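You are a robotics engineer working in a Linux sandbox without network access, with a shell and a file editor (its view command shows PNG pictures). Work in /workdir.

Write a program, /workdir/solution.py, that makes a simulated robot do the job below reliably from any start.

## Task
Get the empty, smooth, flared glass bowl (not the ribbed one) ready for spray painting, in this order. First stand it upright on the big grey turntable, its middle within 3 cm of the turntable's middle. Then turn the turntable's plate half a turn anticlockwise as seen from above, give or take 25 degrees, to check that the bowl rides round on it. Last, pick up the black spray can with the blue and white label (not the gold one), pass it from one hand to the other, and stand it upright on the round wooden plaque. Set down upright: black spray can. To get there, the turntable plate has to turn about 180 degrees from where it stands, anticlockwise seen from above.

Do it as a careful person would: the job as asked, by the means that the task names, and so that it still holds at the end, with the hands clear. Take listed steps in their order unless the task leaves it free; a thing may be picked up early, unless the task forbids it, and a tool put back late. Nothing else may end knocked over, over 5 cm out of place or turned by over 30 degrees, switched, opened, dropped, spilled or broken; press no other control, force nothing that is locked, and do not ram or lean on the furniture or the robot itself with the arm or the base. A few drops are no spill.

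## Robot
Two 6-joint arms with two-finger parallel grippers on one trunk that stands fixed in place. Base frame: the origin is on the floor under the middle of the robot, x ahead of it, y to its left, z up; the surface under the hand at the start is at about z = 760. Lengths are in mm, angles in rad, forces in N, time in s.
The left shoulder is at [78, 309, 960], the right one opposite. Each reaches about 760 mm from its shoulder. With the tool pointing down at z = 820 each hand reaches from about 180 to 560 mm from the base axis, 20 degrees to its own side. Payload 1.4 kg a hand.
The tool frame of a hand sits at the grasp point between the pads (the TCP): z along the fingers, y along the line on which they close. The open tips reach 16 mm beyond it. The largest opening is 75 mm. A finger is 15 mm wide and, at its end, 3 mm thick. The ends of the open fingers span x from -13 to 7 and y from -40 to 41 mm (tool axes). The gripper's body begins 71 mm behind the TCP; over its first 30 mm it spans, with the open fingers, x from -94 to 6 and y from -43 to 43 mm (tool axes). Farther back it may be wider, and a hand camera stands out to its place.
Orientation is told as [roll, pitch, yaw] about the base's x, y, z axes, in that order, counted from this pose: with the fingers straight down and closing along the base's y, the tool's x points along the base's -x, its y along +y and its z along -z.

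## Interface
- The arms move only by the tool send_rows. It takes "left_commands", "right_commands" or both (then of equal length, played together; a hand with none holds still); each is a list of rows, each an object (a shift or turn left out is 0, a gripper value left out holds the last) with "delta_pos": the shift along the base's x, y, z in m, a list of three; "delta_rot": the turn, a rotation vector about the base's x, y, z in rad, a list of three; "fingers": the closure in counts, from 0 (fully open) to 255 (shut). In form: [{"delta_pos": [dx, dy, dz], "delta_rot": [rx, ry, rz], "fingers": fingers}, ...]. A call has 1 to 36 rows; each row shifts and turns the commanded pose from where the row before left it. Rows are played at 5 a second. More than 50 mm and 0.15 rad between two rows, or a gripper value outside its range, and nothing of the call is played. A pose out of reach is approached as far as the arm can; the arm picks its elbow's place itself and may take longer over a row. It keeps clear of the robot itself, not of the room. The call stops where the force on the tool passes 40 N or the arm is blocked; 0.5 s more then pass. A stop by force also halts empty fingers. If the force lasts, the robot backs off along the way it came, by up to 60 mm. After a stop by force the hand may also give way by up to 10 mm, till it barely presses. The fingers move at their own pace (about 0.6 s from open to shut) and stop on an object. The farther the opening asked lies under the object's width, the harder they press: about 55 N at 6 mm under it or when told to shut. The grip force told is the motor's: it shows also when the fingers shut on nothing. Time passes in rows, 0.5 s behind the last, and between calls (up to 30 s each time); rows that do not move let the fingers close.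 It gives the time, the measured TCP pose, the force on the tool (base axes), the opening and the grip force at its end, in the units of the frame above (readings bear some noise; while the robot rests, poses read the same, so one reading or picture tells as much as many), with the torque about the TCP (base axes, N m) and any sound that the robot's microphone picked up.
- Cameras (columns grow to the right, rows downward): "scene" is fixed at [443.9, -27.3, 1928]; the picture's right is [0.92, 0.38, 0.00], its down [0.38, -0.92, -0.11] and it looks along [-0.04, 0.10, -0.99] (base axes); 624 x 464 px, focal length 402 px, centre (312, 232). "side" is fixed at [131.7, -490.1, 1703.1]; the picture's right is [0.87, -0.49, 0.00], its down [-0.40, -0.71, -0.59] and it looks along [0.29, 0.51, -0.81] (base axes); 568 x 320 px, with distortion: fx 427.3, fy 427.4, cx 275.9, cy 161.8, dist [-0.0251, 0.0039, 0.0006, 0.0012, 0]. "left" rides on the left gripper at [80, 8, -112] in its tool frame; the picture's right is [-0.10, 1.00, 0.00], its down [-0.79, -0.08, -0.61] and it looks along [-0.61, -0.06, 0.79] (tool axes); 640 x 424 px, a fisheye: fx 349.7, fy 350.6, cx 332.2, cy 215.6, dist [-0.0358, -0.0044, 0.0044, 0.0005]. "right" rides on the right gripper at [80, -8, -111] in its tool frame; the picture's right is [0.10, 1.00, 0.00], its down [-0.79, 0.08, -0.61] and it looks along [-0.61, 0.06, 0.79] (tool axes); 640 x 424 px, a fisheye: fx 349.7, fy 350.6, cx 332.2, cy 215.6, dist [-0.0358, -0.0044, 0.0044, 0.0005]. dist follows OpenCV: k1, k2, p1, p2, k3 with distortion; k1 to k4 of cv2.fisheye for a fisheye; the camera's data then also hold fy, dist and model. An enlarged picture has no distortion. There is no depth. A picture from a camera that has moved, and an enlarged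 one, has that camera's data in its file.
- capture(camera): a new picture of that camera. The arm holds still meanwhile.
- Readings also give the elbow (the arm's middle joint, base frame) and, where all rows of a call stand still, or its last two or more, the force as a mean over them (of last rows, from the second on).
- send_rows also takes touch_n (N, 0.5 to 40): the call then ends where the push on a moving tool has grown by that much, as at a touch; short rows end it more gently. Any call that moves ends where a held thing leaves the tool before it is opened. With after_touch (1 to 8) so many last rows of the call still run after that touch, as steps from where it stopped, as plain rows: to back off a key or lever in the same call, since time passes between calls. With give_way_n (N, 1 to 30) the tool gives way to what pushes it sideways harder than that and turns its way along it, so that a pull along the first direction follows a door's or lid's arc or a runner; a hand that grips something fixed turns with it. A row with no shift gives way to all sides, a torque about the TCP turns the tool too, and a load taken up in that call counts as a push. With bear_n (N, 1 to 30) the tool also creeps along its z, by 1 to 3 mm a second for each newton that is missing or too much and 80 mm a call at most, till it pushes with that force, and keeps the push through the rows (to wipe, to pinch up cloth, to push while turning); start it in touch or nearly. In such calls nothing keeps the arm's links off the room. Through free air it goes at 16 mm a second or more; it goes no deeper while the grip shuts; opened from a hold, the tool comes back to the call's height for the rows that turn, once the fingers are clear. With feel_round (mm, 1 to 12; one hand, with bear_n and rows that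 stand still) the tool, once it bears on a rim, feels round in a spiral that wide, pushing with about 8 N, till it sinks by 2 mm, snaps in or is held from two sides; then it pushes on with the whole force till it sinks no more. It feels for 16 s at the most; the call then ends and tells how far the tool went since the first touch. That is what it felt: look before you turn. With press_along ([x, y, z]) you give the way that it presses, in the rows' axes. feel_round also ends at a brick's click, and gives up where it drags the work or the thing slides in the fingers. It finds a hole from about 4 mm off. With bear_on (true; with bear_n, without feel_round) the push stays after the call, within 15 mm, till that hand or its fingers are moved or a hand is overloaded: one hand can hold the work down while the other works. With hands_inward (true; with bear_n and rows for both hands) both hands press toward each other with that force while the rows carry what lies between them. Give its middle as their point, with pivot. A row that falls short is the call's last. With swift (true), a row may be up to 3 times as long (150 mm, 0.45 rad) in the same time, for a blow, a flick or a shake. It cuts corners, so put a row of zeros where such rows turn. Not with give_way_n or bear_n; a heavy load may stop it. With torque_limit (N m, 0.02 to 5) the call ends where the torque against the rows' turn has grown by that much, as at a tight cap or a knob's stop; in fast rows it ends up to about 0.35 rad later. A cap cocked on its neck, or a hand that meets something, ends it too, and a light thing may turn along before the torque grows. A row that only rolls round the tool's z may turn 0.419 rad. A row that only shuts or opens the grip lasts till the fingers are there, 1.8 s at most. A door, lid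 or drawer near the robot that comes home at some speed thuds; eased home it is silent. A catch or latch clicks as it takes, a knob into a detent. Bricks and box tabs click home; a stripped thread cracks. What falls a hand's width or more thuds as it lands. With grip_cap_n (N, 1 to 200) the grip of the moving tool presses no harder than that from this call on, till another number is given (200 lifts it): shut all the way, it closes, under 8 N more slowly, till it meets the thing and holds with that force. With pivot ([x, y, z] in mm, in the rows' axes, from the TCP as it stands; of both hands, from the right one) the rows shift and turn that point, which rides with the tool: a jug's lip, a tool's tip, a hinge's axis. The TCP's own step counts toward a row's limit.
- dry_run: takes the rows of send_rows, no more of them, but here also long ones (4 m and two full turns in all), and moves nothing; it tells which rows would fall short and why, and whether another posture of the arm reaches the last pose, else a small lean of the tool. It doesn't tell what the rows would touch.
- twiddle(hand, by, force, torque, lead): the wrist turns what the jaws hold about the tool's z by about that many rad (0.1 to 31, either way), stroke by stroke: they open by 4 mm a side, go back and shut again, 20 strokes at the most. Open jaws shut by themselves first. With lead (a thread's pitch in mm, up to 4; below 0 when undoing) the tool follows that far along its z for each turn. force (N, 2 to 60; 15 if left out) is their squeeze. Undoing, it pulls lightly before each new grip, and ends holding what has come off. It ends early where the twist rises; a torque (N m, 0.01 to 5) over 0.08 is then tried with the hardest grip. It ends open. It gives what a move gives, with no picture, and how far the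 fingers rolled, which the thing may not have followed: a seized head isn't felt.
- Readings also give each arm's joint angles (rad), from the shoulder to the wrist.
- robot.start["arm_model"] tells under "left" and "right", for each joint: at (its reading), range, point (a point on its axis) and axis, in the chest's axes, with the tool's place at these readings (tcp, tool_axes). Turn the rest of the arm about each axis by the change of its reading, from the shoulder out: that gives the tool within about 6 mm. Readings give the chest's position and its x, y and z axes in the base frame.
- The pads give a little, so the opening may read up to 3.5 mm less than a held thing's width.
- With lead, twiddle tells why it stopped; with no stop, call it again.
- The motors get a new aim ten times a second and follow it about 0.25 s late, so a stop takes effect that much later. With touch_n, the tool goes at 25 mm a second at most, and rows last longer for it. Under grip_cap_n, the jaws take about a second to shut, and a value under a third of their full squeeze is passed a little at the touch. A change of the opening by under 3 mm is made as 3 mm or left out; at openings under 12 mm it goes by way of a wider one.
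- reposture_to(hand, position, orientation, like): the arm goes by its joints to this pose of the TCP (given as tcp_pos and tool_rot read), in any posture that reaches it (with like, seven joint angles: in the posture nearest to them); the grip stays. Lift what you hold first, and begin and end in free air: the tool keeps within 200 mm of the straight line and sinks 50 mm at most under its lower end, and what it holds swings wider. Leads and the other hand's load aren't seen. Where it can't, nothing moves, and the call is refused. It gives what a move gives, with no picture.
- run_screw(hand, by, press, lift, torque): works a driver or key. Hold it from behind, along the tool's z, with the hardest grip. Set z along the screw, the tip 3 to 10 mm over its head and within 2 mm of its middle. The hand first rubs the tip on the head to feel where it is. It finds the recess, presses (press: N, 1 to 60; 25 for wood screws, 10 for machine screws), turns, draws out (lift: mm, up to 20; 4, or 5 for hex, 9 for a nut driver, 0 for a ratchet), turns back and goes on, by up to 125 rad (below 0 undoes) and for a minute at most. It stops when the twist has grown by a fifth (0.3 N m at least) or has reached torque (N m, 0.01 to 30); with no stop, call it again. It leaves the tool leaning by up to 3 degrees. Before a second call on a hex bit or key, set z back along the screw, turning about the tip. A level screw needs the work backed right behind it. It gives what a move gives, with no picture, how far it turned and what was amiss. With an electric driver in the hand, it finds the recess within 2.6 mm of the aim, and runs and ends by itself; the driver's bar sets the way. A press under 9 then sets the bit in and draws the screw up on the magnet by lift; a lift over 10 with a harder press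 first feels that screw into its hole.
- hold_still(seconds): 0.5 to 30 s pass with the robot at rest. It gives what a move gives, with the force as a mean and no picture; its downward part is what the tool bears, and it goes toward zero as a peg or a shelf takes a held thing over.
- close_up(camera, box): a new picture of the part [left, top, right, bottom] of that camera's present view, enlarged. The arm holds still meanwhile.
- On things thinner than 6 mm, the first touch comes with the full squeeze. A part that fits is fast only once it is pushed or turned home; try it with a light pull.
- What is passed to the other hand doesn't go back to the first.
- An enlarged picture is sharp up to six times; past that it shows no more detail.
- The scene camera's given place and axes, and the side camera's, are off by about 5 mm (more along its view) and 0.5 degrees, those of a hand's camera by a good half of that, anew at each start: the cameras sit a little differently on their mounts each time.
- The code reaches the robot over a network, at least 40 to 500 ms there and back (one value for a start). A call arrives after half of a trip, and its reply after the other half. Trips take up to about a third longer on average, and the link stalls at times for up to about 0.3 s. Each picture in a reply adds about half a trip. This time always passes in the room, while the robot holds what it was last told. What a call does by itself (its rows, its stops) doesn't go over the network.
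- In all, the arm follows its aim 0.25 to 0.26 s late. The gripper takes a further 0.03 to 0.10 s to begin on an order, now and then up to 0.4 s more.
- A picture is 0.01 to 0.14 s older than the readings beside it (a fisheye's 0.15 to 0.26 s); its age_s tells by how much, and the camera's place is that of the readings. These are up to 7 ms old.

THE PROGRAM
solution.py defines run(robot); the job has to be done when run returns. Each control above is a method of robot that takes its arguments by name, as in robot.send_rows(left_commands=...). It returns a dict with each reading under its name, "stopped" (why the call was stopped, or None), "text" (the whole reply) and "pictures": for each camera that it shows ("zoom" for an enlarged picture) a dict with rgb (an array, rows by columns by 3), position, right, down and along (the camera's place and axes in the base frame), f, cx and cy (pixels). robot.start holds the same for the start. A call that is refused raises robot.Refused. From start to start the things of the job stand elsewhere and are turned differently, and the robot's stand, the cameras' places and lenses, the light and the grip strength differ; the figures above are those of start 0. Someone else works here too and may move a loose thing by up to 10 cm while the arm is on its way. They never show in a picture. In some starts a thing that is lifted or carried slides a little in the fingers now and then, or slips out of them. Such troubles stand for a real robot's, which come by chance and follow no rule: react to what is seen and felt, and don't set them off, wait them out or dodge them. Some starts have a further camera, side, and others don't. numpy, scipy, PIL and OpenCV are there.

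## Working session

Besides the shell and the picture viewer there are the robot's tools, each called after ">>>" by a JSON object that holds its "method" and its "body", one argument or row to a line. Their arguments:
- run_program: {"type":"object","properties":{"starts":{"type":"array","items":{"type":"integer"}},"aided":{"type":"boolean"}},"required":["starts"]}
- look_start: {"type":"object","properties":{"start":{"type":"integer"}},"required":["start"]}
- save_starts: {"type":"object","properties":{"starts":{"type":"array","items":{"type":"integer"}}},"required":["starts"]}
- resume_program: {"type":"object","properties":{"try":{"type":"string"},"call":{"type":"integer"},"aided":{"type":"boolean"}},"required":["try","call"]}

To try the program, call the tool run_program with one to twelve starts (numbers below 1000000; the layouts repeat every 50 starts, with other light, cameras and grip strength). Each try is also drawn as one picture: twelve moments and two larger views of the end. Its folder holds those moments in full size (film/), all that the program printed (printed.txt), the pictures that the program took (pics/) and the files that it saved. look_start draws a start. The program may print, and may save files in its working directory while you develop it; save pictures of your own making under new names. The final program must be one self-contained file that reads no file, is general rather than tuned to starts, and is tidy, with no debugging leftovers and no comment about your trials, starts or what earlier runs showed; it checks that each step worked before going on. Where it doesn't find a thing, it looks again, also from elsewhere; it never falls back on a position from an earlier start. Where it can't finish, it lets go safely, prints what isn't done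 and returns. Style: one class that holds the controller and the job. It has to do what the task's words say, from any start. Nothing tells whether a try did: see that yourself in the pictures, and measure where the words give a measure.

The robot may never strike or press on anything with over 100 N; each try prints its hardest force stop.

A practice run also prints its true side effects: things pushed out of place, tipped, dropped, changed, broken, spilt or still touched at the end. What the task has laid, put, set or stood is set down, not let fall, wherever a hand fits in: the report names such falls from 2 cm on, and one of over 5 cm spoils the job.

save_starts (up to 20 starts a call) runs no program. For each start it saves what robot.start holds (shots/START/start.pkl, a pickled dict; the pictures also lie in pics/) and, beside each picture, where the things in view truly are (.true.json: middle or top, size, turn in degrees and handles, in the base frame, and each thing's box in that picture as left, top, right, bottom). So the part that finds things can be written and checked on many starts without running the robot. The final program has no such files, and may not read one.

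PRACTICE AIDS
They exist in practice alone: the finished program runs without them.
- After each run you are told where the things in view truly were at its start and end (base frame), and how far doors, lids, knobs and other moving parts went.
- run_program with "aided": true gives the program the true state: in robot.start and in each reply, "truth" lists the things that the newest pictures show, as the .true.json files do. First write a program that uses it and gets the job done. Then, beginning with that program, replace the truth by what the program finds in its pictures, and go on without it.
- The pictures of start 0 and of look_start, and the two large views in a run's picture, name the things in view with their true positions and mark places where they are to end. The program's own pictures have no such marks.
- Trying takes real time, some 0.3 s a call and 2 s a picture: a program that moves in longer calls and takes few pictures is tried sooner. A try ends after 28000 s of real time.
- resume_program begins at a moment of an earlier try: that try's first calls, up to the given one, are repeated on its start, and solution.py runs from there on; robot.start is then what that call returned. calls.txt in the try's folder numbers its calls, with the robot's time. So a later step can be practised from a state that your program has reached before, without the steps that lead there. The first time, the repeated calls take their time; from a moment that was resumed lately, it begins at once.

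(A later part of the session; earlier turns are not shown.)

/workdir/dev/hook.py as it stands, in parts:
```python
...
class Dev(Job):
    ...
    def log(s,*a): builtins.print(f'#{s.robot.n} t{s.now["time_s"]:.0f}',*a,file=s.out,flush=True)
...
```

View /workdir/runs/027_start120/film.png

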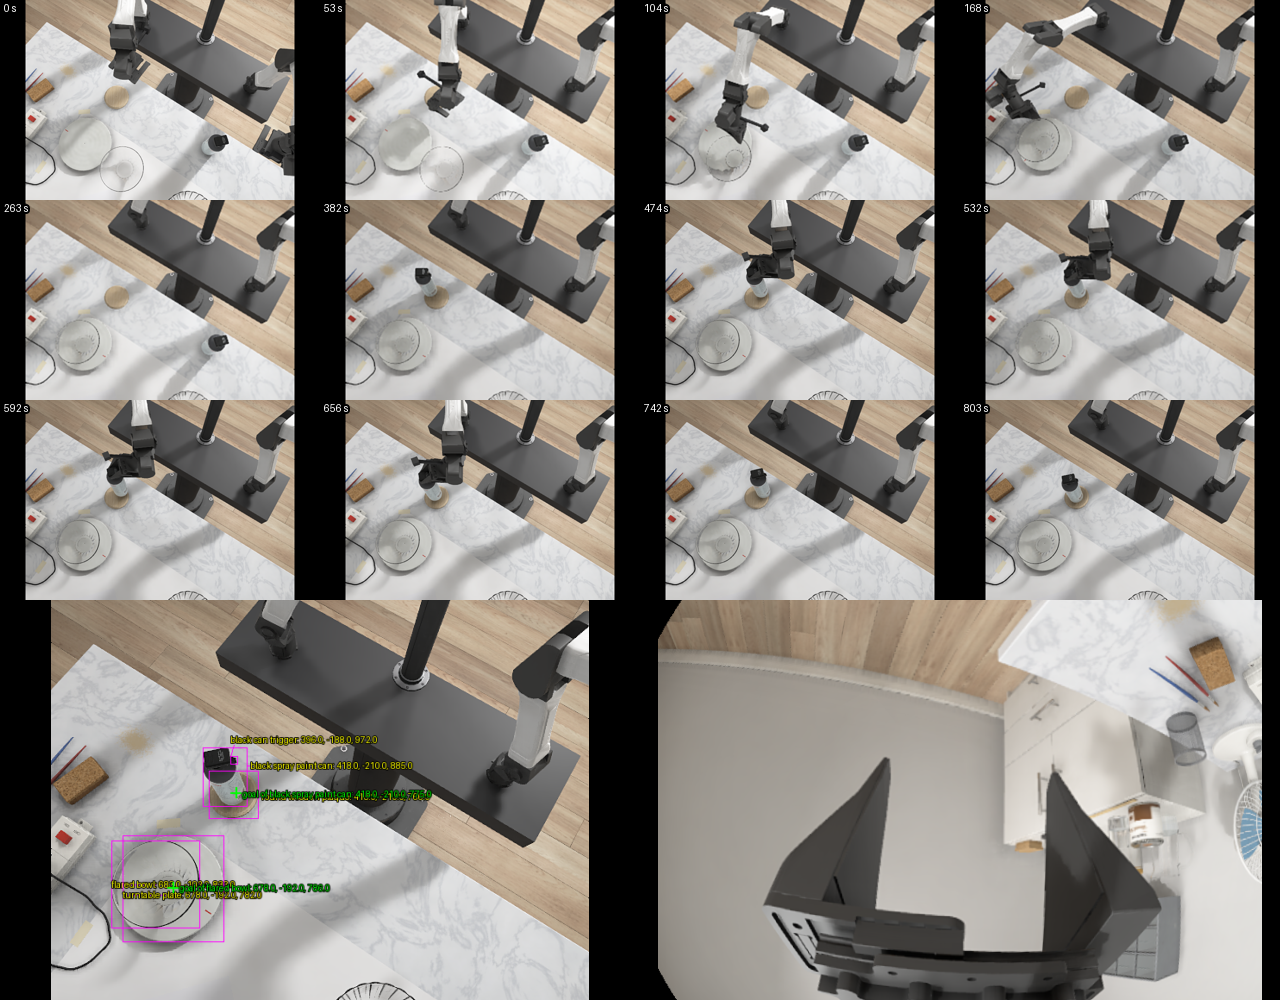

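View /workdir/tmp/m120.png

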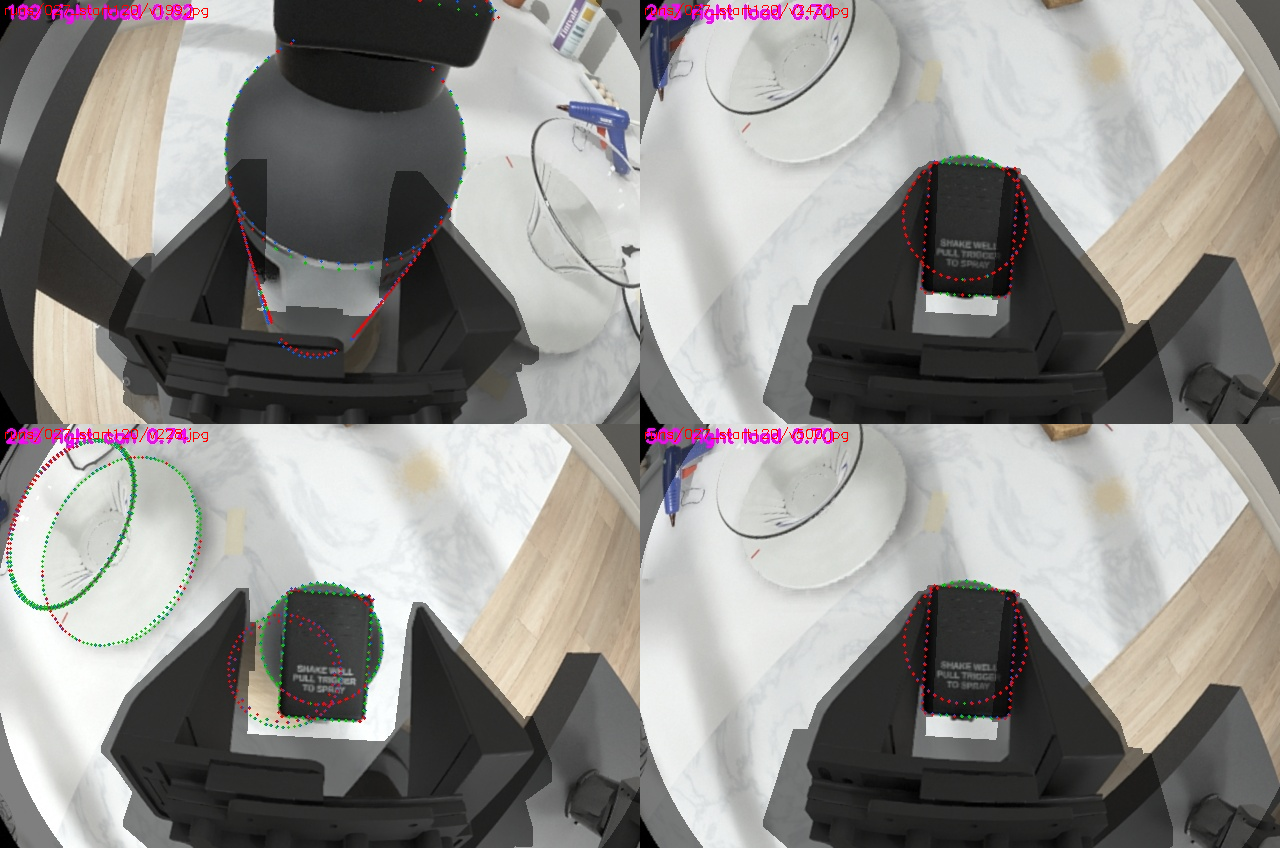

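```bash
cd /workdir; cat dev/src/50_plan.py; cat dev/src/10_kin.py
```

```text
    # ------------------------------------------------------------------ choosing grasps

    @staticmethod
    def worry(room):
        """The cost of having only so much room."""
        return np.where(room > 2, 10 * np.exp(-np.maximum(room, 0) / 10), np.inf)

    def access(self, hand, name, T, lift=True, ignore=()):
        """The cost of coming to grasp poses T with open fingers, or leaving them, and of lifting from there."""
        ignore = (name, *ignore)
        room = self.room(hand, T, OPENING[name], ignore=ignore)
        good = room > 0
        for step in (backed(T[good], STANDOFF[name]), raised(T[good], CARRY_HEIGHT[name] + 5))[:1 + lift]:
            room[good] = np.minimum(room[good], self.room(hand, step, OPENING[name], ignore=ignore))
        return self.worry(room)

    def strain(self, hand, A, B):
        """The cost of the wrist's change from tool poses A to B, and of passing the joints' ends on the way."""
        midway = nudge(A, np.multiply.outer([0.3, 0.5, 0.7], between(A, B)))
        beyond = np.clip(-self.leeway(hand, midway).min(0) / 8, 0, 12)
        return ((self.joints(hand, A) - self.joints(hand, B))[..., 3:] ** 2).sum(-1) / 8 + beyond

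    @staticmethod
    def bowl_grasps():
        """Pinches of the bowl's wall under its rim (the camera to either side, by turns about its axis)."""
        return spin(TURNS) @ tool((-79, 0, 81), 0, BOWL_LEAN, np.array([[-pi / 2], [pi / 2]])) @ pose((8, 0, 0))

    def can_grasps(self):
        """Grasps of the can (kinds by turns about its axis), their costs, and which kinds are by the head.

        The head of an upright can is taken by its flat sides, the body from any side that is clear of the trigger."""
        lying = lies(self.things["can"])
        head = [(pitch, flip) for pitch in radians(np.arange(-80, 81, 10)) for flip in (0, pi)
                if pitch * np.cos(flip) > -1.05]
        body = [(height, radians(dip), flip) for height in (105, 125, 145)
                for dip, flip in ((0, 0), (10, 0), (0, pi), (20, pi))]
        kinds = [tool((0, 0, 219), 0, pitch, flip) @ pose((3, 0, 0)) for pitch, flip in head]
        kinds += [tool((0 if lying else 7, 0, height), 0, pi / 2 - dip, flip) for height, dip, flip in body]
        costs = [pitch ** 2 / 2 for pitch, _ in head]
        costs += [abs(height - 130) / 30 + 2.5 * (flip == 0) for height, _, flip in body]
        grasps, by_head = spin(TURNS) @ np.array(kinds)[:, None], np.arange(len(kinds)) < len(head)
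        top = np.vstack([TRIGGER, vec([-22, -6, 10], 0, 218, 20)])
        balls = self.gripper_balls(2 * CAN_R)
        apart = norm(carry(grasps, balls[:, :3])[..., None, :] - top[:, :3], axis=-1)
        room = (apart - top[:, 3] - balls[:, 3:]).min((2, 3))
        fitting = np.where(by_head[:, None], np.where((TURNS != 0) | lying, np.inf, 0), self.worry(room - 4))
        return grasps, np.array(costs)[:, None] + fitting, by_head

    def free_spots(self, name, spacing):
        """Poses on the bare table where a thing could stand, between places that are known to bear things."""
        radius = BOWL_R if name == "bowl" else CAN_R + 20
        places = vec(*np.meshgrid(np.arange(210, 720, spacing), np.arange(-500, 501, spacing)), TABLE).reshape(-1, 3)
        places = np.vstack([places, vec(*self.things[name][:2, 3], TABLE)])
        places = places[Delaunay(self.footing).find_simplex(places[:, :2]) >= 0]
        room = self.clearance(places[:, None] + vec(0, 0, [5, 90, 180]), radius, ("table", name))
        colour = self.overview["rgb"].astype(np.float32)
        grey, warm = colour.mean(-1), (colour[..., 0] - colour[..., 2]) / (colour.mean(-1) + 20)
        usual = [np.median(self.sample(image, self.project(self.overview, places))) for image in (grey, warm)]
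        odd = ((grey < 0.45 * usual[0]) | (np.abs(warm - usual[1]) > 0.15)).astype(np.float32)
        patch = np.vstack([self.ring(r, 0, 16)[:, :3] for r in (15, 30, 45)])
        share = self.sample(odd, self.project(self.overview, places[:, None] + patch), 1.0).mean(-1)
        own = norm(places[:, :2] - self.things[name][:2, 3], axis=1) < 30
        return pose(places[(room > 10) & ((share < 0.07) | own)])

    def reaches(self, hand, name, T, **room):
        """Whether an empty hand has a way to where it begins to close in on the grasp pose T."""
        return self.free_route(hand, backed(T, STANDOFF[name]), gap=OPENING[name], **room) is not None

    def carry_way(self, hand, load, start, spot):
        """A way for a load from the tool pose start to above a spot: a level one, unless the load has to be righted."""
        goal = raised(spot, CARRY_HEIGHT[load[0]]) @ inv(load[1])
        if lies(start @ load[1]):
            return self.free_route(hand, goal, 20, start, gap=2 * CAN_R, load=load, ignore=(load[0],))
        return self.level_route(hand, load, start, goal, gap=30, ignore=(load[0], "table"))

    def landing(self, hand, load, start, place):
        """The spot, turned as suits best, on which a load can be stood at a place from the tool pose start, or None."""
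        spots = place @ spin(TURNS)
        costs = (self.access(hand, load[0], spots @ inv(load[1]), ignore=("plate", "plaque"))
                 + self.strain(hand, start, spots @ inv(load[1]))
                 + 0.4 * np.abs(wrap(heading_of(spots) - heading_of(start @ load[1]))))
        for i in np.argsort(costs)[:3]:
            if costs[i] < np.inf and self.carry_way(hand, load, start, spots[i]) is not None:
                return spots[i]
        return None

    def plan_move(self, name, spots, spot_costs=0.0, hands=tuple(SIDE)):
        """The best way to stand a thing on one of the spots with one hand: (cost, hand, grasp, pose at the end)."""
        grasps, costs = (self.bowl_grasps(), 0.0) if name == "bowl" else self.can_grasps()[:2]
        here, options = self.things[name], []
        for hand in hands:
            take = self.access(hand, name, here @ grasps) + costs
            leave = self.access(hand, name, spots[:, None, None] @ grasps, ignore=("plate", "plaque"))
            twist = np.abs(wrap(TURNS - heading_of(here) - TURNS[:, None]))
            total = take[:, :, None] + leave[:, :, None] + 0.4 * twist + np.reshape(spot_costs, (-1, 1, 1, 1))
            s, k, i, j = np.nonzero(total < np.inf)
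            total[s, k, i, j] += self.strain(hand, here @ grasps[k, i], spots[s] @ grasps[k, j])
            for index in np.argsort(total, axis=None)[:12]:
                s, k, i, j = np.unravel_index(index, total.shape)
                options.append((total[s, k, i, j], hand, grasps[k, i], spots[s] @ spin(TURNS[j] - TURNS[i])))
        for cost, hand, grasp, end in sorted(options, key=lambda option: option[0]):
            start = raised(here, CARRY_HEIGHT[name]) @ grasp
            if (cost < np.inf and self.carry_way(hand, (name, inv(grasp)), start, end) is not None
                    and self.reaches(hand, name, here @ grasp)):
                return cost, hand, grasp, end
        return np.inf, None, None, None

    def can_spot(self):
        """The pose nearest to the plaque's middle where the can has room to stand."""
        shifts = vec(*np.meshgrid(*[np.arange(-36, 37, 2.0)] * 2), 0).reshape(-1, 3)
        places = self.things["plaque"][:3, 3] + shifts + (PLAQUE_TOP - TABLE) * UP
        room = self.clearance(places[:, None] + vec(0, 0, [33, 60, 90, 150]), CAN_R, ("table", "plaque", "can"))
        return pose(places[np.argmin(norm(shifts, axis=1) + 4 * np.maximum(6 - room, 0))])

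    def plan_pass(self):
        """The best way to pass the can: (giver, its grasp, the can's pose at the meeting, the taker's grasp)."""
        every, costs, by_head = self.can_grasps()
        kind, turn = np.nonzero(costs < np.inf)
        grasps, here, goal = every[kind, turn], self.things["can"], self.can_spot()
        spots = raised(np.vstack([self.free_spots("can", 45), goal[None]]), CARRY_HEIGHT["can"])
        meetings = (spots[:, None] @ spin(TURNS)).reshape(-1, 4, 4)
        detour = (cdist(meetings[:, :2, 3], [here[:2, 3], goal[:2, 3]]).sum(1) / 400
                  + 0.3 * np.abs(wrap(heading_of(meetings) - heading_of(here))))
        meet = {hand: self.access(hand, "can", spots[:, None, None] @ every, False, ("arm",))
                [:, kind, (np.arange(len(TURNS))[:, None] + turn) % len(TURNS)].reshape(len(meetings), -1)
                + costs[kind, turn] for hand in SIDE}
        options = []
        for giver, taker in OTHER.items():
            give = meet[giver] + self.access(giver, "can", here @ grasps) + 1.5 * ~by_head[kind] + detour[:, None]
            get, ends = meet[taker].copy(), self.access(taker, "can", goal @ every, ignore=("plaque",))
            m, a = np.nonzero(give < np.inf)
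            give[m, a] += self.strain(giver, here @ grasps[a], meetings[m] @ grasps[a])
            for k in range(len(every)):
                m, b = np.nonzero((get < np.inf) & (kind == k))
                good = np.argsort(ends[k])[:8]
                onward = self.strain(taker, (meetings[m] @ grasps[b])[:, None], goal @ every[k, good]) + ends[k, good]
                get[m, b] += onward.min(1)
            odds = give + get.min(1, keepdims=True) - self.rng.gumbel(size=give.shape)
            m, a = np.unravel_index(np.argsort(odds, axis=None)[:800].repeat(3), give.shape)
            odds = np.where(by_head[kind[a], None] & by_head[kind], np.inf, get[m])
            b = (odds - self.rng.gumbel(size=odds.shape)).argmin(1)
            room = self.between_hands(giver, meetings[m] @ grasps[a], meetings[m] @ grasps[b])
            total = give[m, a] + get[m, b] + self.worry(room - 4) + 50 * (giver == self.receiver)
            options += [(total[i], giver, grasps[a[i]], meetings[m[i]], grasps[b[i]]) for i in np.argsort(total)[:8]]
        for cost, giver, grasp, meeting, taking in sorted(options, key=lambda option: option[0]):
            start, spot = raised(here, CARRY_HEIGHT["can"]) @ grasp, raised(meeting, -CARRY_HEIGHT["can"])
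            load, taker = ("can", inv(grasp)), OTHER[giver]
            holding = self.balls(giver, meeting @ grasp, OPEN_GAP, load)
            if (cost < np.inf and self.carry_way(giver, load, start, spot) is not None
                    and self.landing(taker, ("can", inv(taking)), meeting @ taking, goal) is not None
                    and self.reaches(giver, "can", here @ grasp)
                    and self.reaches(taker, "can", meeting @ taking, other=holding, ignore=("can",))):
                return giver, grasp, meeting, taking
        raise Setback("there is no way to pass the can")

    def between_hands(self, giver, giving, taking):
        """The room between the arms at pairs of grasps, while one comes to the can and the other then leaves it."""
        depths = np.array([0, STANDOFF["can"]])
        first, sizes = self.balls(giver, backed(giving[:, None], depths))
        second, radii = self.balls(OTHER[giver], backed(taking[:, None], depths))
        reach = np.tile(sizes, 2)[:, None] + np.tile(radii, 2)
        return np.array([(cdist(np.vstack(a), np.vstack(b)) - reach).min() for a, b in zip(first, second)])

    def plan_stroke(self, angle):
        """The best stroke of shut fingertips on the plate's rim toward a turn by this angle: (hand, tool poses)."""
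        step = radians(5)
        turns = np.sign(angle) * step * np.arange(72)
        count = min(int(abs(angle) / step) + 1, 19)
        ways = np.array([tool((-104, 0, 0), slant, tilt, roll) @ pose((0, 0, -16))
                         for slant in (-0.6, -0.3, 0, 0.3, 0.6) for tilt in radians([20, 30, 40, 50])
                         for roll in (-pi / 2, pi / 2, pi)])
        T = self.things["plate"] @ spin(turns)[None] @ ways[:, None]
        options = []
        for hand in SIDE:
            room = np.minimum(self.room(hand, T, 0, ignore=("plate",)), self.room(hand, raised(T, 35), 0))
            worst = cost = self.worry(room - 5) + 0.3 * np.abs(np.arccos(-T[..., 2, 2]) - 0.6)
            for length in range(1, count + 1):
                worst = np.maximum(worst, np.roll(cost, -length, axis=1))
                way, first = np.unravel_index(worst.argmin(), worst.shape)
                options.append((worst.min() + 4 * count / length, hand, ways[way], turns[first], length * step))
        for cost, hand, way, first, length in sorted(options, key=lambda option: option[0]):
            turns = first + np.sign(angle) * np.linspace(0, min(length, abs(angle)), int(length / 0.05) + 3)
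            stroke = self.things["plate"] @ spin(turns) @ way
            if cost < np.inf and self.free_route(hand, raised(stroke[0], 35), gap=0) is not None:
                return hand, stroke
        raise Setback("neither hand can reach the plate's rim")

    # ------------------------------------------------------------------ the arms

    @staticmethod
    def chain(hand, joints):
        """The tool pose, and a point on each joint's axis with that axis."""
        yaw, shoulder, elbow, pitch, swing, roll = np.moveaxis(np.asarray(joints, float), -1, 0)
        out, across = vec(np.cos(yaw), np.sin(yaw), 0), vec(-np.sin(yaw), np.cos(yaw), 0)

        def link(angle):
            return np.sin(angle)[..., None] * out + np.cos(angle)[..., None] * UP

        base = SHOULDER[hand] + 0 * out
        at_shoulder = base + 20 * out
        at_elbow = at_shoulder + UPPER_ARM * link(shoulder)
        at_wrist = at_elbow + FOREARM * link(shoulder + elbow - FOREARM_BEND)
        ahead, hinge = link(shoulder + elbow + pitch), link(shoulder + elbow + pitch + pi / 2)
        at_hand = at_wrist + WRIST * ahead
        z = np.cos(swing)[..., None] * ahead + np.sin(swing)[..., None] * across
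        x = np.cos(roll)[..., None] * hinge + np.sin(roll)[..., None] * np.cross(z, hinge)
        T = np.zeros(yaw.shape + (4, 4))
        T[..., :3, :] = np.stack([x, np.cross(z, x), z, at_hand + HAND * z + TCP_OFFSET * x], -1)
        T[..., 3, 3] = 1
        points = np.stack([base, at_shoulder, at_elbow, at_wrist, at_hand, at_hand], -2)
        return T, points, np.stack([UP + 0 * out, across, across, across, -hinge, z], -2)

    @staticmethod
    def joints(hand, T):
        """The joint angles for tool poses; the elbow's is under its range where they are too far."""
        x, z = T[..., :3, 0], T[..., :3, 2]
        centre = T[..., :3, 3] - HAND * z - TCP_OFFSET * x - SHOULDER[hand]
        yaw = np.arctan2(centre[..., 1], centre[..., 0])
        c, s = np.cos(yaw), np.sin(yaw)
        swing = np.arcsin(np.clip(c * z[..., 1] - s * z[..., 0], -1, 1))
        total = (np.arctan2(c * z[..., 0] + s * z[..., 1], z[..., 2]) + 0.5) % (2 * pi) - 0.5
        u = norm(centre[..., :2], axis=-1) - 20 - WRIST * np.sin(total)
        v = centre[..., 2] - WRIST * np.cos(total)
        cosine = (u * u + v * v - UPPER_ARM ** 2 - FOREARM ** 2) / (2 * UPPER_ARM * FOREARM)
        bend = np.arccos(np.clip(cosine, -1, 1))
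        shoulder = np.arctan2(u, v) - np.arctan2(FOREARM * np.sin(bend), UPPER_ARM + FOREARM * np.cos(bend))
        elbow = bend + FOREARM_BEND
        hinge = vec(np.cos(total) * c, np.cos(total) * s, -np.sin(total))
        roll = np.arctan2((x * np.cross(z, hinge)).sum(-1), (x * hinge).sum(-1))
        return vec(yaw, shoulder, elbow, total - shoulder - elbow, swing, roll)

    def reading(self, hand):
        turn = Rotation.from_euler("xyz", self.now[hand + "_tool_rot"]).as_rotvec()
        return pose(self.now[hand + "_tcp_pos"], turn) @ FINGERS_DOWN

    def gap(self, hand):
        return self.now[hand + "_grip_width"]

    def grips(self, hand):
        return self.now[hand + "_gripper_force"] > 5 and self.gap(hand) > 1

    def error_basis(self, hand, joints):
        """How joint offsets and a shift of the scene's frame, one sigma each, move the tool."""
        T, points, axes = self.chain(hand, joints)
        by_joint = np.concatenate([np.cross(axes, T[..., None, :3, 3] - points), axes], -1)
        by_joint = np.swapaxes(by_joint, -1, -2) * radians([1.0, 2.5, 3.0, 4.0, 2.0, 2.5])
        by_frame = np.broadcast_to(np.eye(6)[:, :3] * [9, 9, 4], by_joint.shape[:-1] + (3,))
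        return np.concatenate([by_joint, by_frame], -1)

    def error(self, hand, read, with_spread=False):
        """The twist from tool poses as read to the true ones: a Gaussian process over the sightings."""
        joints = self.joints(hand, read).reshape(-1, 6)

        def covariance(a, b):
            shared = np.einsum("aik,bjk->aibj", self.error_basis(hand, a), self.error_basis(hand, b))
            apart = cdist(a * [2, 2, 2, 1, 1, 0.5], b * [2, 2, 2, 1, 1, 0.5], "sqeuclidean")
            local = np.einsum("ab,ij->aibj", np.exp(-apart / 1.5), np.diag([4.0] * 3 + [0.012] * 3) ** 2)
            return (shared + local).reshape(6 * len(a), 6 * len(b))

        twist = np.zeros(joints.size)
        spread = covariance(joints, joints) if with_spread else None
        if self.sightings[hand]:
            seen, twists, noises = map(np.array, zip(*self.sightings[hand]))
            among = covariance(seen, seen)
            for i, noise in enumerate(noises):
                stale = np.diag([2.5] * 3 + [0.006] * 3) ** 2 * (i < len(noises) - 1)
                among[6 * i:6 * i + 6, 6 * i:6 * i + 6] += noise + stale
            cross = covariance(joints, seen)
            twist = cross @ np.linalg.solve(among, twists.ravel())
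            if with_spread:
                spread -= cross @ np.linalg.solve(among, cross.T)
        twist = twist.reshape(read.shape[:-2] + (6,))
        return (twist, spread) if with_spread else twist

    def where(self, hand):
        """The best guess of the tool's true pose."""
        read = self.reading(hand)
        return nudge(read, self.error(hand, read))

    def as_read(self, hand, T):
        """What the readings show when the tool truly is at T."""
        read = T
        for _ in range(2):
            read = nudge(T, -self.error(hand, read))
        return read

    # ------------------------------------------------------------------ room to move

    @staticmethod
    def gripper_balls(gap):
        """The gripper as balls (x, y, z, radius) in the tool frame."""
        finger = np.array([(0, 1.5, 12, 5), (-3, 3, 3, 7), (-1, 5, -9, 7), (-14, 5, -8, 7), (-3, 9, -24, 10),
                           (-18, 9, -22, 10), (-32, 9, -24, 9), (-6, 15, -43, 14), (-28, 15, -42, 14),
                           (-52, 14, -46, 13), (-6, 17, -58, 14), (-32, 17, -58, 14), (-58, 15, -60, 14),
                           (-84, 13, -60, 14)]) + [0, gap / 2, 0, 0]
        palm = [(x, y, -76, 15) for x in (-8, -32, -56, -84) for y in (-33, -11, 11, 33)]
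        body = [(-84, 0, -98, 18)] + [(-44, 0, z, 32) for z in (-105, -135, -165, -190)]
        camera = [(5, 0, -123, 10), (30, 0, -123, 10), (55, 0, -123, 12), (88, 0, -122, 22)]
        return np.vstack([finger, finger * [1, -1, 1, 1], palm, body, camera])

    @staticmethod
    def thing_balls(name):
        """A thing that is carried, as balls in its own frame."""
        def hoop(radius, height, size, count):
            turns = np.arange(count) * 2 * pi / count
            return vec(radius * np.cos(turns), radius * np.sin(turns), height, size)

        if name == "can":
            return np.vstack([vec(0, 0, [33, 60, 90, 120, 150, 171, 200], CAN_R), hoop(24, 9, 9, 8)])
        return np.vstack([hoop(28, 12, 12, 8), hoop(45, 55, 22, 10), hoop(73, 80, 20, 12)])

    def balls(self, hand, T, gap=OPEN_GAP, load=None):
        """Middles and radii of the balls that cover an arm at the tool poses T, with its load."""
        _, points, axes = self.chain(hand, self.joints(hand, T))
        shoulder, elbow, wrist, centre = (points[..., i, :] for i in (1, 2, 3, 4))
        above = np.cross(wrist - elbow, axes[..., 2, :]) / FOREARM
        arm = [(centre + 62 * axes[..., 4, :], 44), ((centre + wrist) / 2 + 30 * axes[..., 4, :], 42), (wrist, 46)]
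        arm += [(elbow + t * (wrist - elbow) + k * above, r) for t, k, r in
                ((0, 0, 48), (0.1, 35, 46), (0.3, 40, 38), (0.48, 32, 36), (0.66, 22, 36), (0.84, 10, 38))]
        arm += [(shoulder + t * (elbow - shoulder), 38) for t in (0.15, 0.35, 0.55, 0.75)]
        local = self.gripper_balls(gap)
        if load:
            thing = self.thing_balls(load[0])
            local = np.vstack([local, np.c_[carry(load[1], thing[:, :3]), thing[:, 3]]])
        middles = np.concatenate([carry(T, local[:, :3]), np.stack([p for p, _ in arm], -2)], -2)
        return middles, np.r_[local[:, 3], [r for _, r in arm]]

    def arm_balls(self, hand):
        """The balls that cover an arm and its load where they are now."""
        return self.balls(hand, self.where(hand), self.gap(hand), self.held[hand])

    def posts(self, ignore=()):
        """What stands on the table, as upright cylinders (x, y, radius, bottom, top)."""
        shapes = {"plate": [(PLATE_R + 1, -26, 0)], "plaque": [(PLAQUE_R, 0, 12)],
                  "bowl": [(52, 0, 32), (68, 32, 62), (80, 62, 80), (91, 80, 94)],
                  "ribbed": [(85, 0, 40), (RIBBED_R + 4, 40, 90)], "can": [(CAN_R, 0, CAN_H)]}
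        posts = []
        carried = [load[0] for load in self.held.values() if load]
        for name, T in self.things.items():
            if name in ignore or name in carried:
                continue
            if name == "can" and lies(T):
                posts += [(x, y, CAN_R + 3, TABLE, z + CAN_R) for x, y, z in carry(T, self.thing_balls(name)[:7, :3])]
            else:
                posts += [(T[0, 3], T[1, 3], r, T[2, 3] + low, T[2, 3] + high) for r, low, high in shapes[name]]
        return posts

    def clearance(self, middles, radii, ignore=()):
        """How far balls are from the table, the robot's stand, the things on the table and the unknown room around."""
        x, y, z = np.moveaxis(middles, -1, 0)
        apart = np.minimum(norm(np.maximum(np.abs(middles - self.slab) - SLAB_HALF, 0), axis=-1), np.hypot(x, y) - 50)
        if all(name in self.things for name in WORK):
            ways = vec(np.cos(TURNS), np.sin(TURNS), 0).T
            area = np.array([*SHOULDER.values(), *(self.things[name][:3, 3] for name in WORK)])
            apart = np.minimum(apart, ROAM - (middles @ ways - (area @ ways).max(0)).max(-1))
        if "table" not in ignore:
            apart = np.minimum(apart, z - TABLE)
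        for px, py, r, low, high in self.posts(ignore):
            out, over = np.hypot(x - px, y - py) - r, np.maximum(z - high, low - z)
            apart = np.minimum(apart, np.hypot(np.maximum(out, 0), np.maximum(over, 0)))
        return (apart - radii).min(-1)

    def leeway(self, hand, T):
        """How far tool poses are from the ends of the arm's joints and of its reach, roughly in mm."""
        joints = self.joints(hand, T)
        stretch = (UPPER_ARM + FOREARM) * (0.996 - np.cos((joints[..., 2] - FOREARM_BEND) / 2))
        return np.minimum(200 * np.minimum(joints - JOINT_LOW, JOINT_HIGH - joints).min(-1), stretch)

    def room(self, hand, T, gap=OPEN_GAP, load=None, ignore=(), other=None):
        """The room (mm) that tool poses leave to obstacles, the joints' ends and, counted half, the other arm."""
        flat = T.reshape(-1, 4, 4)
        room = np.full(len(flat), -50.0)
        solved = norm(self.chain(hand, self.joints(hand, flat))[0] - flat, axis=(1, 2)) < 25
        within = np.flatnonzero(solved & (self.leeway(hand, flat) > -30))
        theirs, sizes = other or self.arm_balls(OTHER[hand])
        for near in np.array_split(within, len(within) // 1000 + 1)[:len(within)]:
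            middles, radii = self.balls(hand, flat[near], gap, load)
            camera = len(self.gripper_balls(gap)) - 1
            own = norm(middles[:, -7:] - middles[:, camera, None], axis=-1) - radii[-7:] - radii[camera]
            rooms = [self.leeway(hand, self.as_read(hand, flat[near])), self.clearance(middles, radii, ignore),
                     own.min(-1)]
            if "arm" not in ignore:
                apart = (cdist(middles.reshape(-1, 3), theirs) - sizes).min(-1).reshape(len(middles), -1)
                rooms.append((apart - radii).min(-1) / 2)
            room[near] = np.min(rooms, 0)
        return room.reshape(T.shape[:-2])

    def route(self, hand, ends, poses_of, scale, bounds, want, **room):
        """Tool poses along a clear way between two parameter vectors, or None."""
        ends, bounds = np.array(ends) * scale, np.array(bounds) * scale
        at_ends = self.room(hand, poses_of(ends / scale), **room)
        for share, rounds in ((1, 30), (0.6, 90)):
            def clear(points):
                away = norm(points[..., None, :] - ends, axis=-1)
                need = np.minimum((at_ends - 3 + 0.2 * share * away).min(-1), share * want)
                return self.room(hand, poses_of(points / scale), **room) >= need

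            way = ends if clear(spaced(*ends)).all() else self.grow_way(ends, bounds, clear, rounds)
            if way is not None:
                return poses_of(self.shortened(self.shortened(way[::-1], clear)[::-1], clear) / scale)
        return None

    def grow_way(self, ends, bounds, clear, rounds):
        """Grows a tree of clear steps from each end till they meet. Returns the points on the way, or None."""
        trees = [[end[None]] for end in ends]
        for turn in range(rounds):
            ours, theirs = trees[turn % 2], trees[1 - turn % 2]
            tips, far = (np.array([branch[-1] for branch in tree]) for tree in (ours, theirs))
            sought = np.r_[self.rng.choice(np.argsort(cdist(far, tips).min(1))[:8], 2), self.rng.choice(len(far), 3)]
            scatter = self.rng.normal(size=(15, len(ends[0]))) * self.rng.choice([25, 70, 200], (15, 1))
            aims = np.vstack([far[sought], np.clip(self.rng.choice(tips, 15) + scatter, *bounds)])
            nearest = cdist(aims, tips).argmin(1)
            legs = aims - tips[nearest]
            shares = np.minimum(STEP * np.arange(1, 13) / (norm(legs, axis=1, keepdims=True) + 1e-6), 1)
            points = tips[nearest, None] + shares[..., None] * legs[:, None]
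            for i, count in enumerate(clear(points).cumprod(1).sum(1)):
                if count:
                    ours.append(np.vstack([ours[nearest[i]], points[i, :min(count, (shares[i] < 1).sum() + 1)]]))
                    if i < len(sought) and shares[i, count - 1] == 1:
                        return np.vstack([ours[-1], theirs[sought[i]][::-1]])[::1 - 2 * (turn % 2)]
        return None

    @staticmethod
    def shortened(way, clear):
        """A way with its detours cut by clear straight legs."""
        legs, i = [way[:1]], 0
        while i < len(way) - 1:
            for j in np.unique(np.linspace(i + 1, len(way) - 1, 10).astype(int))[::-1]:
                if j == i + 1 or clear(spaced(way[i], way[j])).all():
                    legs.append(spaced(way[i], way[j])[1:])
                    i = j
                    break
        return np.vstack(legs)

    def free_route(self, hand, goal, want=28, start=None, **room):
        """A way to a tool pose from a start, or from where the hand is, laid out in the joints' space."""
        ends = [self.joints(hand, T) for T in (self.where(hand) if start is None else start, goal)]
        return self.route(hand, ends, lambda joints: self.chain(hand, joints)[0],
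                          np.array([450.0, 450, 350, 220, 200, 110]), (JOINT_LOW, JOINT_HIGH), want, **room)

    def level_route(self, hand, load, start, goal, want=20, **room):
        """A way between two tool poses, low if possible, that only shifts the load and turns it about the vertical."""
        first, last = start @ load[1], goal @ load[1]
        turn = wrap(heading_of(last) - heading_of(first))
        angles = (turn, turn - np.copysign(2 * pi, turn)) if abs(turn) > 1.8 else (turn,)
        low, high = sorted((first[2, 3], last[2, 3]))

        def poses_of(q):
            return pose(q[..., :3]) @ spin(q[..., 3]) @ pose(-first[:3, 3]) @ start

        for headroom, angle in itertools.product((10, 200), angles):
            ends = np.r_[first[:3, 3], 0], np.r_[last[:3, 3], angle]
            bounds = [150, -800, low, -7], [900, 800, high + headroom, 7]
            way = self.route(hand, ends, poses_of, np.array([1.0, 1, 2.5, 170]), bounds, want, load=load, **room)
            if way is not None:
                return way
        return None
```

```bash
cd /workdir; cat > dev/st5.py <<'EOF'
import sys,glob,re,numpy as np
np.set_printoptions(precision=1,suppress=True,linewidth=200)
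def vs(l): return [np.array(x.split(),float) for x in re.findall(r'\[([-\d\. e]+)\]',l)]
rows=[]
for p in sys.argv[1:]:
  for f in sorted(glob.glob(f'/workdir/runs/{p}_*/log.txt')):
    L=open(f).read().split('\n')
    for i,l in enumerate(L):
        if ' LET_GO ' in l:
            j=i
            while 'LOAD' not in L[j]: j-=1
            name=L[j].split()[4]
            k=i
            while k>0 and not re.search('DELIVER|BRING',L[k]): k-=1
            tgt=vs(L[k])[0] if 'BRING' in L[k] else None
            d=L[i-1]
            if 'miss' not in d: continue
            miss=vs(d)[1]; w=float(re.search(r' w ([\d.]+)',d).group(1)); B=re.search(r'B[\d.]+/([-\d.]+)',d).group(1)
            rel=[vs(x) for x in L[i+1:i+5] if 'moved' in x]
            mv=sum(r[1] for r in rel); rot=sum(r[2] for r in rel)
            fin=None
            for x in L[i+1:i+40]:
                if 'INSPECT '+name+' ' in x: fin=vs(x)[0]
                if ' TURN ' in x: break
            if fin is None or tgt is None: continue
            rows.append((f.split('/')[3],name,w,miss[2],float(B),mv[2],np.linalg.norm(rot),np.linalg.norm((fin-tgt)[:2])))
for name,sel in (('bowl',lambda r:r[1]=='bowl'),('can body',lambda r:r[1]=='can' and r[2]>55),('can head',lambda r:r[1]=='can' and r[2]<55)):
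    R=[r for r in rows if sel(r)]
    if not R: continue
    A=np.array([r[3:] for r in R])
    print(name,len(R),'cols: missz B sink rot off'); 
    for q in (10,50,90,100): print('  ',q,np.percentile(A,q,axis=0))
    for r in R:
        if r[7]>10 or r[6]>4: print('     ',r[0],np.array(r[2:]))
EOF
python3 dev/st5.py 019 020 021 023 026 027
```

```text
bowl 73 cols: missz B sink rot off
   10 [ 0.3  4.  -4.8  0.1  2.1]
   50 [ 1.5  4.8 -1.8  0.4  4. ]
   90 [ 4.2  5.6 -0.4  1.  11.2]
   100 [ 6.4  6.1  1.8  2.5 19.5]
      019_start55 [ 4.   6.4  4.4  1.8  0.3 16.1]
      019_start58 [ 4.3  2.4  4.3 -0.2  0.2 12.4]
      020_start67 [ 4.3  1.   5.2 -2.9  0.9 12.1]
      020_start75 [ 5.1  6.2  4.4 -8.9  2.5 19.5]
      023_start104 [ 3.5  1.1  5.2 -3.3  1.1 13. ]
      026_start113 [ 3.6  3.4  5.  -5.3  1.  11.5]
      026_start115 [ 4.2  0.6  4.9 -2.8  0.8 10.3]
      027_start119 [ 3.9  2.2  5.  -5.   1.  11.7]
      027_start121 [ 4.3  5.4  4.7 -2.1  0.5 12.6]
can body 57 cols: missz B sink rot off
   10 [ 0.2  4.3 -2.7  0.1  1.1]
   50 [ 2.6  5.6 -0.7  0.4  5.8]
   90 [ 5.2  6.8 -0.2  1.  12.5]
   100 [10.6  7.5  1.1  4.1 41.6]
      019_start64 [65.3  3.9  5.9 -2.6  0.7 14.3]
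      020_start71 [65.1  1.3  6.3 -0.5  0.2 11.6]
      023_start117 [65.1  1.2  6.5 -0.6  0.4 11.1]
      023_start136 [65.1  4.9  6.2 -0.9  0.5 13.9]
      023_start80 [64.8  3.6  4.3 -0.6  0.9 36.2]
      026_start103 [65.5 -1.5  6.3 -4.8  0.8 11.2]
      026_start111 [65.4  6.5  5.8 -1.   1.1 18.5]
      026_start114 [65.   2.9  4.5 -0.7  0.1 10. ]
      027_start118 [65.   5.   7.5 -0.5  3.5 26. ]
      027_start120 [64.6  2.7  7.1  0.   4.1 41.6]
      027_start121 [65.2  2.5  4.4 -0.2  0.1 11.4]
can head 21 cols: missz B sink rot off
   10 [-0.2  5.4 -1.8  0.1  2.4]
   50 [ 1.7  6.2 -0.6  0.3  6.4]
   90 [ 5.8  8.2  0.3  6.4 29.1]
   100 [ 9.1  8.4  0.7  7.3 41.4]
      021_start84 [37.7  9.1  7.9 -0.3  0.2 10.7]
      027_start118 [37.6  1.7  5.8 -0.1  0.9 11.3]
      027_start120 [37.8  4.8  8.4 -1.3  6.3 29.1]
      027_start120 [37.8  1.6  8.   0.7  5.1 19.4]
      027_start120 [37.8  3.8  8.  -1.8  6.5 31.8]
      027_start120 [37.8  2.2  8.3  0.6  5.5 27.4]
      027_start120 [37.8  7.4  8.2 -4.1  7.3 26.9]
      027_start120 [37.8  3.   8.  -0.6  6.4 41.4]
```

```bash
cd /workdir; sed -n '240,252p' runs/027_start120/calls.txt | cut -c1-600; cat dev/replay.py; python3 - <<'EOF'
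import pickle,numpy as np
np.set_printoptions(precision=3,suppress=True,linewidth=200)
for run in ('027_start120','027_start118'):
  D=pickle.load(open(f'/workdir/runs/{run}/dump.pkl','rb'))
  for d in D:
    if d[5][d[1]] and d[5][d[1]][0]=='can' and d[0]>170: print(run,d[0],d[1],np.array(d[2][d[1]+'_joint angles']),d[2][d[1]+'_force'],d[2][d[1]+'_moment'])
EOF
```

```text
240 418.5 s capture
241 418.7 s close_up
242 419.7 s send_rows
243 419.8 s capture
244 422.2 s send_rows
245 424.8 s send_rows
246 426.4 s send_rows
247 428.1 s send_rows
248 430.1 s send_rows
249 431.7 s send_rows
250 432.5 s send_rows
251 433.3 s send_rows
252 436.3 s send_rows
import sys,glob,pickle,numpy as np,time
exec(''.join(open(f).read() for f in sorted(glob.glob('/workdir/dev/src/*.py'))))
np.set_printoptions(precision=1,suppress=True,linewidth=200)
class R: pass
def state(run,n):
    D=pickle.load(open(f'/workdir/runs/{run}/dump.pkl','rb'))
    d=[d for d in D if d[0]<=n][-1]
    _,hand,now,pic,things,held,mount,sightings,truth=d
    r=R(); r.start=now; j=Job(r); j.things=dict(things); j.held=dict(held); j.mount=mount; j.sightings=sightings
    return j,hand,pic,truth
027_start120 181 right [0.552 0.972 0.    1.234 0.833 0.356 1.639] [4.6, 1.0, -3.4] [-0.06, 0.01, 0.03]
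027_start120 186 right [0.393 0.745 0.    1.642 0.586 0.363 1.71 ] [3.8, 0.8, -6.2] [0.11, 0.05, 0.01]
027_start120 189 right [0.209 0.595 0.    1.911 0.424 0.37  1.763] [2.7, -0.2, -5.8] [0.08, 0.0, 0.01]
027_start120 192 right [0.005 0.501 0.    2.058 0.414 0.372 1.717] [4.2, -1.3, -5.7] [0.02, 0.02, -0.03]
027_start120 195 right [-0.208  0.457  0.     2.1    0.485  0.374  1.644] [1.0, -0.2, -6.2] [0.04, 0.01, 0.0]
027_start120 199 right [-0.208  0.457  0.     2.1    0.485  0.374  1.644] [2.7, -0.7, -6.1] [0.03, 0.01, -0.02]
027_start120 234 right [ 0.524  0.173  0.     1.737  1.185  2.239 -1.684] [-0.1, 1.3, -7.3] [-0.06, -0.06, 0.01]
027_start120 239 right [ 0.592  0.166  0.     1.724  1.119  2.213 -1.836] [0.1, -0.9, -6.6] [-0.05, -0.04, -0.03]
027_start120 243 right [ 0.592  0.166  0.     1.724  1.119  2.213 -1.836] [0.0, -1.1, -5.9] [-0.02, -0.11, -0.02]
027_start120 277 right [ 0.681  0.089  0.     1.833  1.112  2.241 -1.778] [-1.0, -0.7, -6.6] [-0.02, -0.09, 0.0]
027_start120 282 right [ 0.593  0.154  0.     1.731  1.105  2.224 -1.847] [-3.9, -2.6, -5.5] [-0.09, -0.05, -0.09]
027_start120 286 right [ 0.592  0.154  0.     1.731  1.105  2.224 -1.847] [-3.6, -2.5, -5.8] [-0.1, -0.08, -0.02]
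027_start120 319 right [ 0.648  0.099  0.     1.824  1.089  2.231 -1.81 ] [-0.2, 0.5, -6.9] [-0.04, -0.1, 0.0]
027_start120 324 right [ 0.59   0.157  0.     1.728  1.11   2.213 -1.848] [-3.0, -2.4, -6.4] [-0.04, -0.06, -0.04]
027_start120 328 right [ 0.59   0.157  0.     1.728  1.11   2.213 -1.848] [-2.9, -2.1, -6.0] [-0.04, -0.12, -0.03]
027_start120 362 right [ 0.689  0.073  0.     1.843  1.108  2.232 -1.792] [-1.2, -0.2, -6.6] [-0.03, -0.06, 0.02]
027_start120 367 right [ 0.592  0.155  0.     1.721  1.114  2.213 -1.852] [-3.7, -1.3, -6.1] [-0.07, -0.08, -0.08]
027_start120 371 right [ 0.592  0.155  0.     1.721  1.114  2.213 -1.852] [-3.6, -2.8, -5.9] [-0.05, -0.08, -0.05]
027_start120 406 right [ 0.672  0.103  0.     1.817  1.121  2.239 -1.778] [0.7, 0.2, -5.4] [-0.05, -0.09, -0.05]
027_start120 411 right [ 0.579  0.159  0.     1.728  1.1    2.22  -1.866] [-3.8, -1.7, -5.1] [-0.08, -0.08, -0.05]
027_start120 415 right [ 0.579  0.161  0.     1.728  1.1    2.22  -1.866] [-2.8, -1.0, -5.2] [-0.09, -0.06, -0.04]
027_start120 449 right [ 0.67   0.099  0.     1.817  1.124  2.238 -1.778] [-1.3, 0.0, -6.8] [-0.06, -0.09, -0.01]
027_start120 454 right [ 0.585  0.173  0.     1.705  1.127  2.222 -1.838] [-2.7, -2.1, -5.4] [-0.06, -0.09, -0.03]
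027_start120 458 right [ 0.585  0.173  0.     1.705  1.127  2.222 -1.838] [-4.0, -2.6, -6.5] [-0.07, -0.09, -0.03]
027_start120 490 right [ 0.73   0.086  0.     1.854  1.136  2.26  -1.716] [1.3, -0.9, -6.7] [0.0, -0.1, 0.0]
027_start120 496 right [ 0.613  0.124  0.     1.787  1.066  2.25  -1.824] [-3.3, -2.1, -5.9] [-0.05, -0.02, -0.05]
027_start120 500 right [ 0.613  0.124  0.     1.787  1.066  2.25  -1.824] [-3.1, -3.4, -4.7] [-0.01, -0.05, -0.01]
027_start118 178 right [0.38  0.705 0.    1.869 0.18  0.328 2.012] [1.5, 0.5, -4.1] [0.05, -0.02, -0.01]
027_start118 187 right [0.195 0.677 0.    1.812 0.583 0.307 1.703] [3.7, -0.4, -6.6] [0.05, -0.01, 0.0]
027_start118 190 right [0.007 0.555 0.    1.986 0.48  0.328 1.765] [1.8, -0.5, -5.5] [0.07, -0.02, 0.03]
027_start118 194 right [0.007 0.555 0.    1.986 0.48  0.328 1.765] [1.4, -0.5, -5.1] [0.12, -0.02, 0.04]
027_start118 227 right [0.436 0.237 0.    1.41  1.152 1.92  0.761] [-3.9, -2.7, -7.5] [0.03, -0.05, 0.02]
027_start118 235 right [0.482 0.288 0.    1.351 1.134 1.895 0.695] [-3.9, -2.0, -8.0] [0.0, 0.02, 0.01]
027_start118 242 right [0.483 0.288 0.    1.349 1.134 1.895 0.695] [-4.4, -2.9, -6.0] [-0.02, 0.01, -0.05]
```

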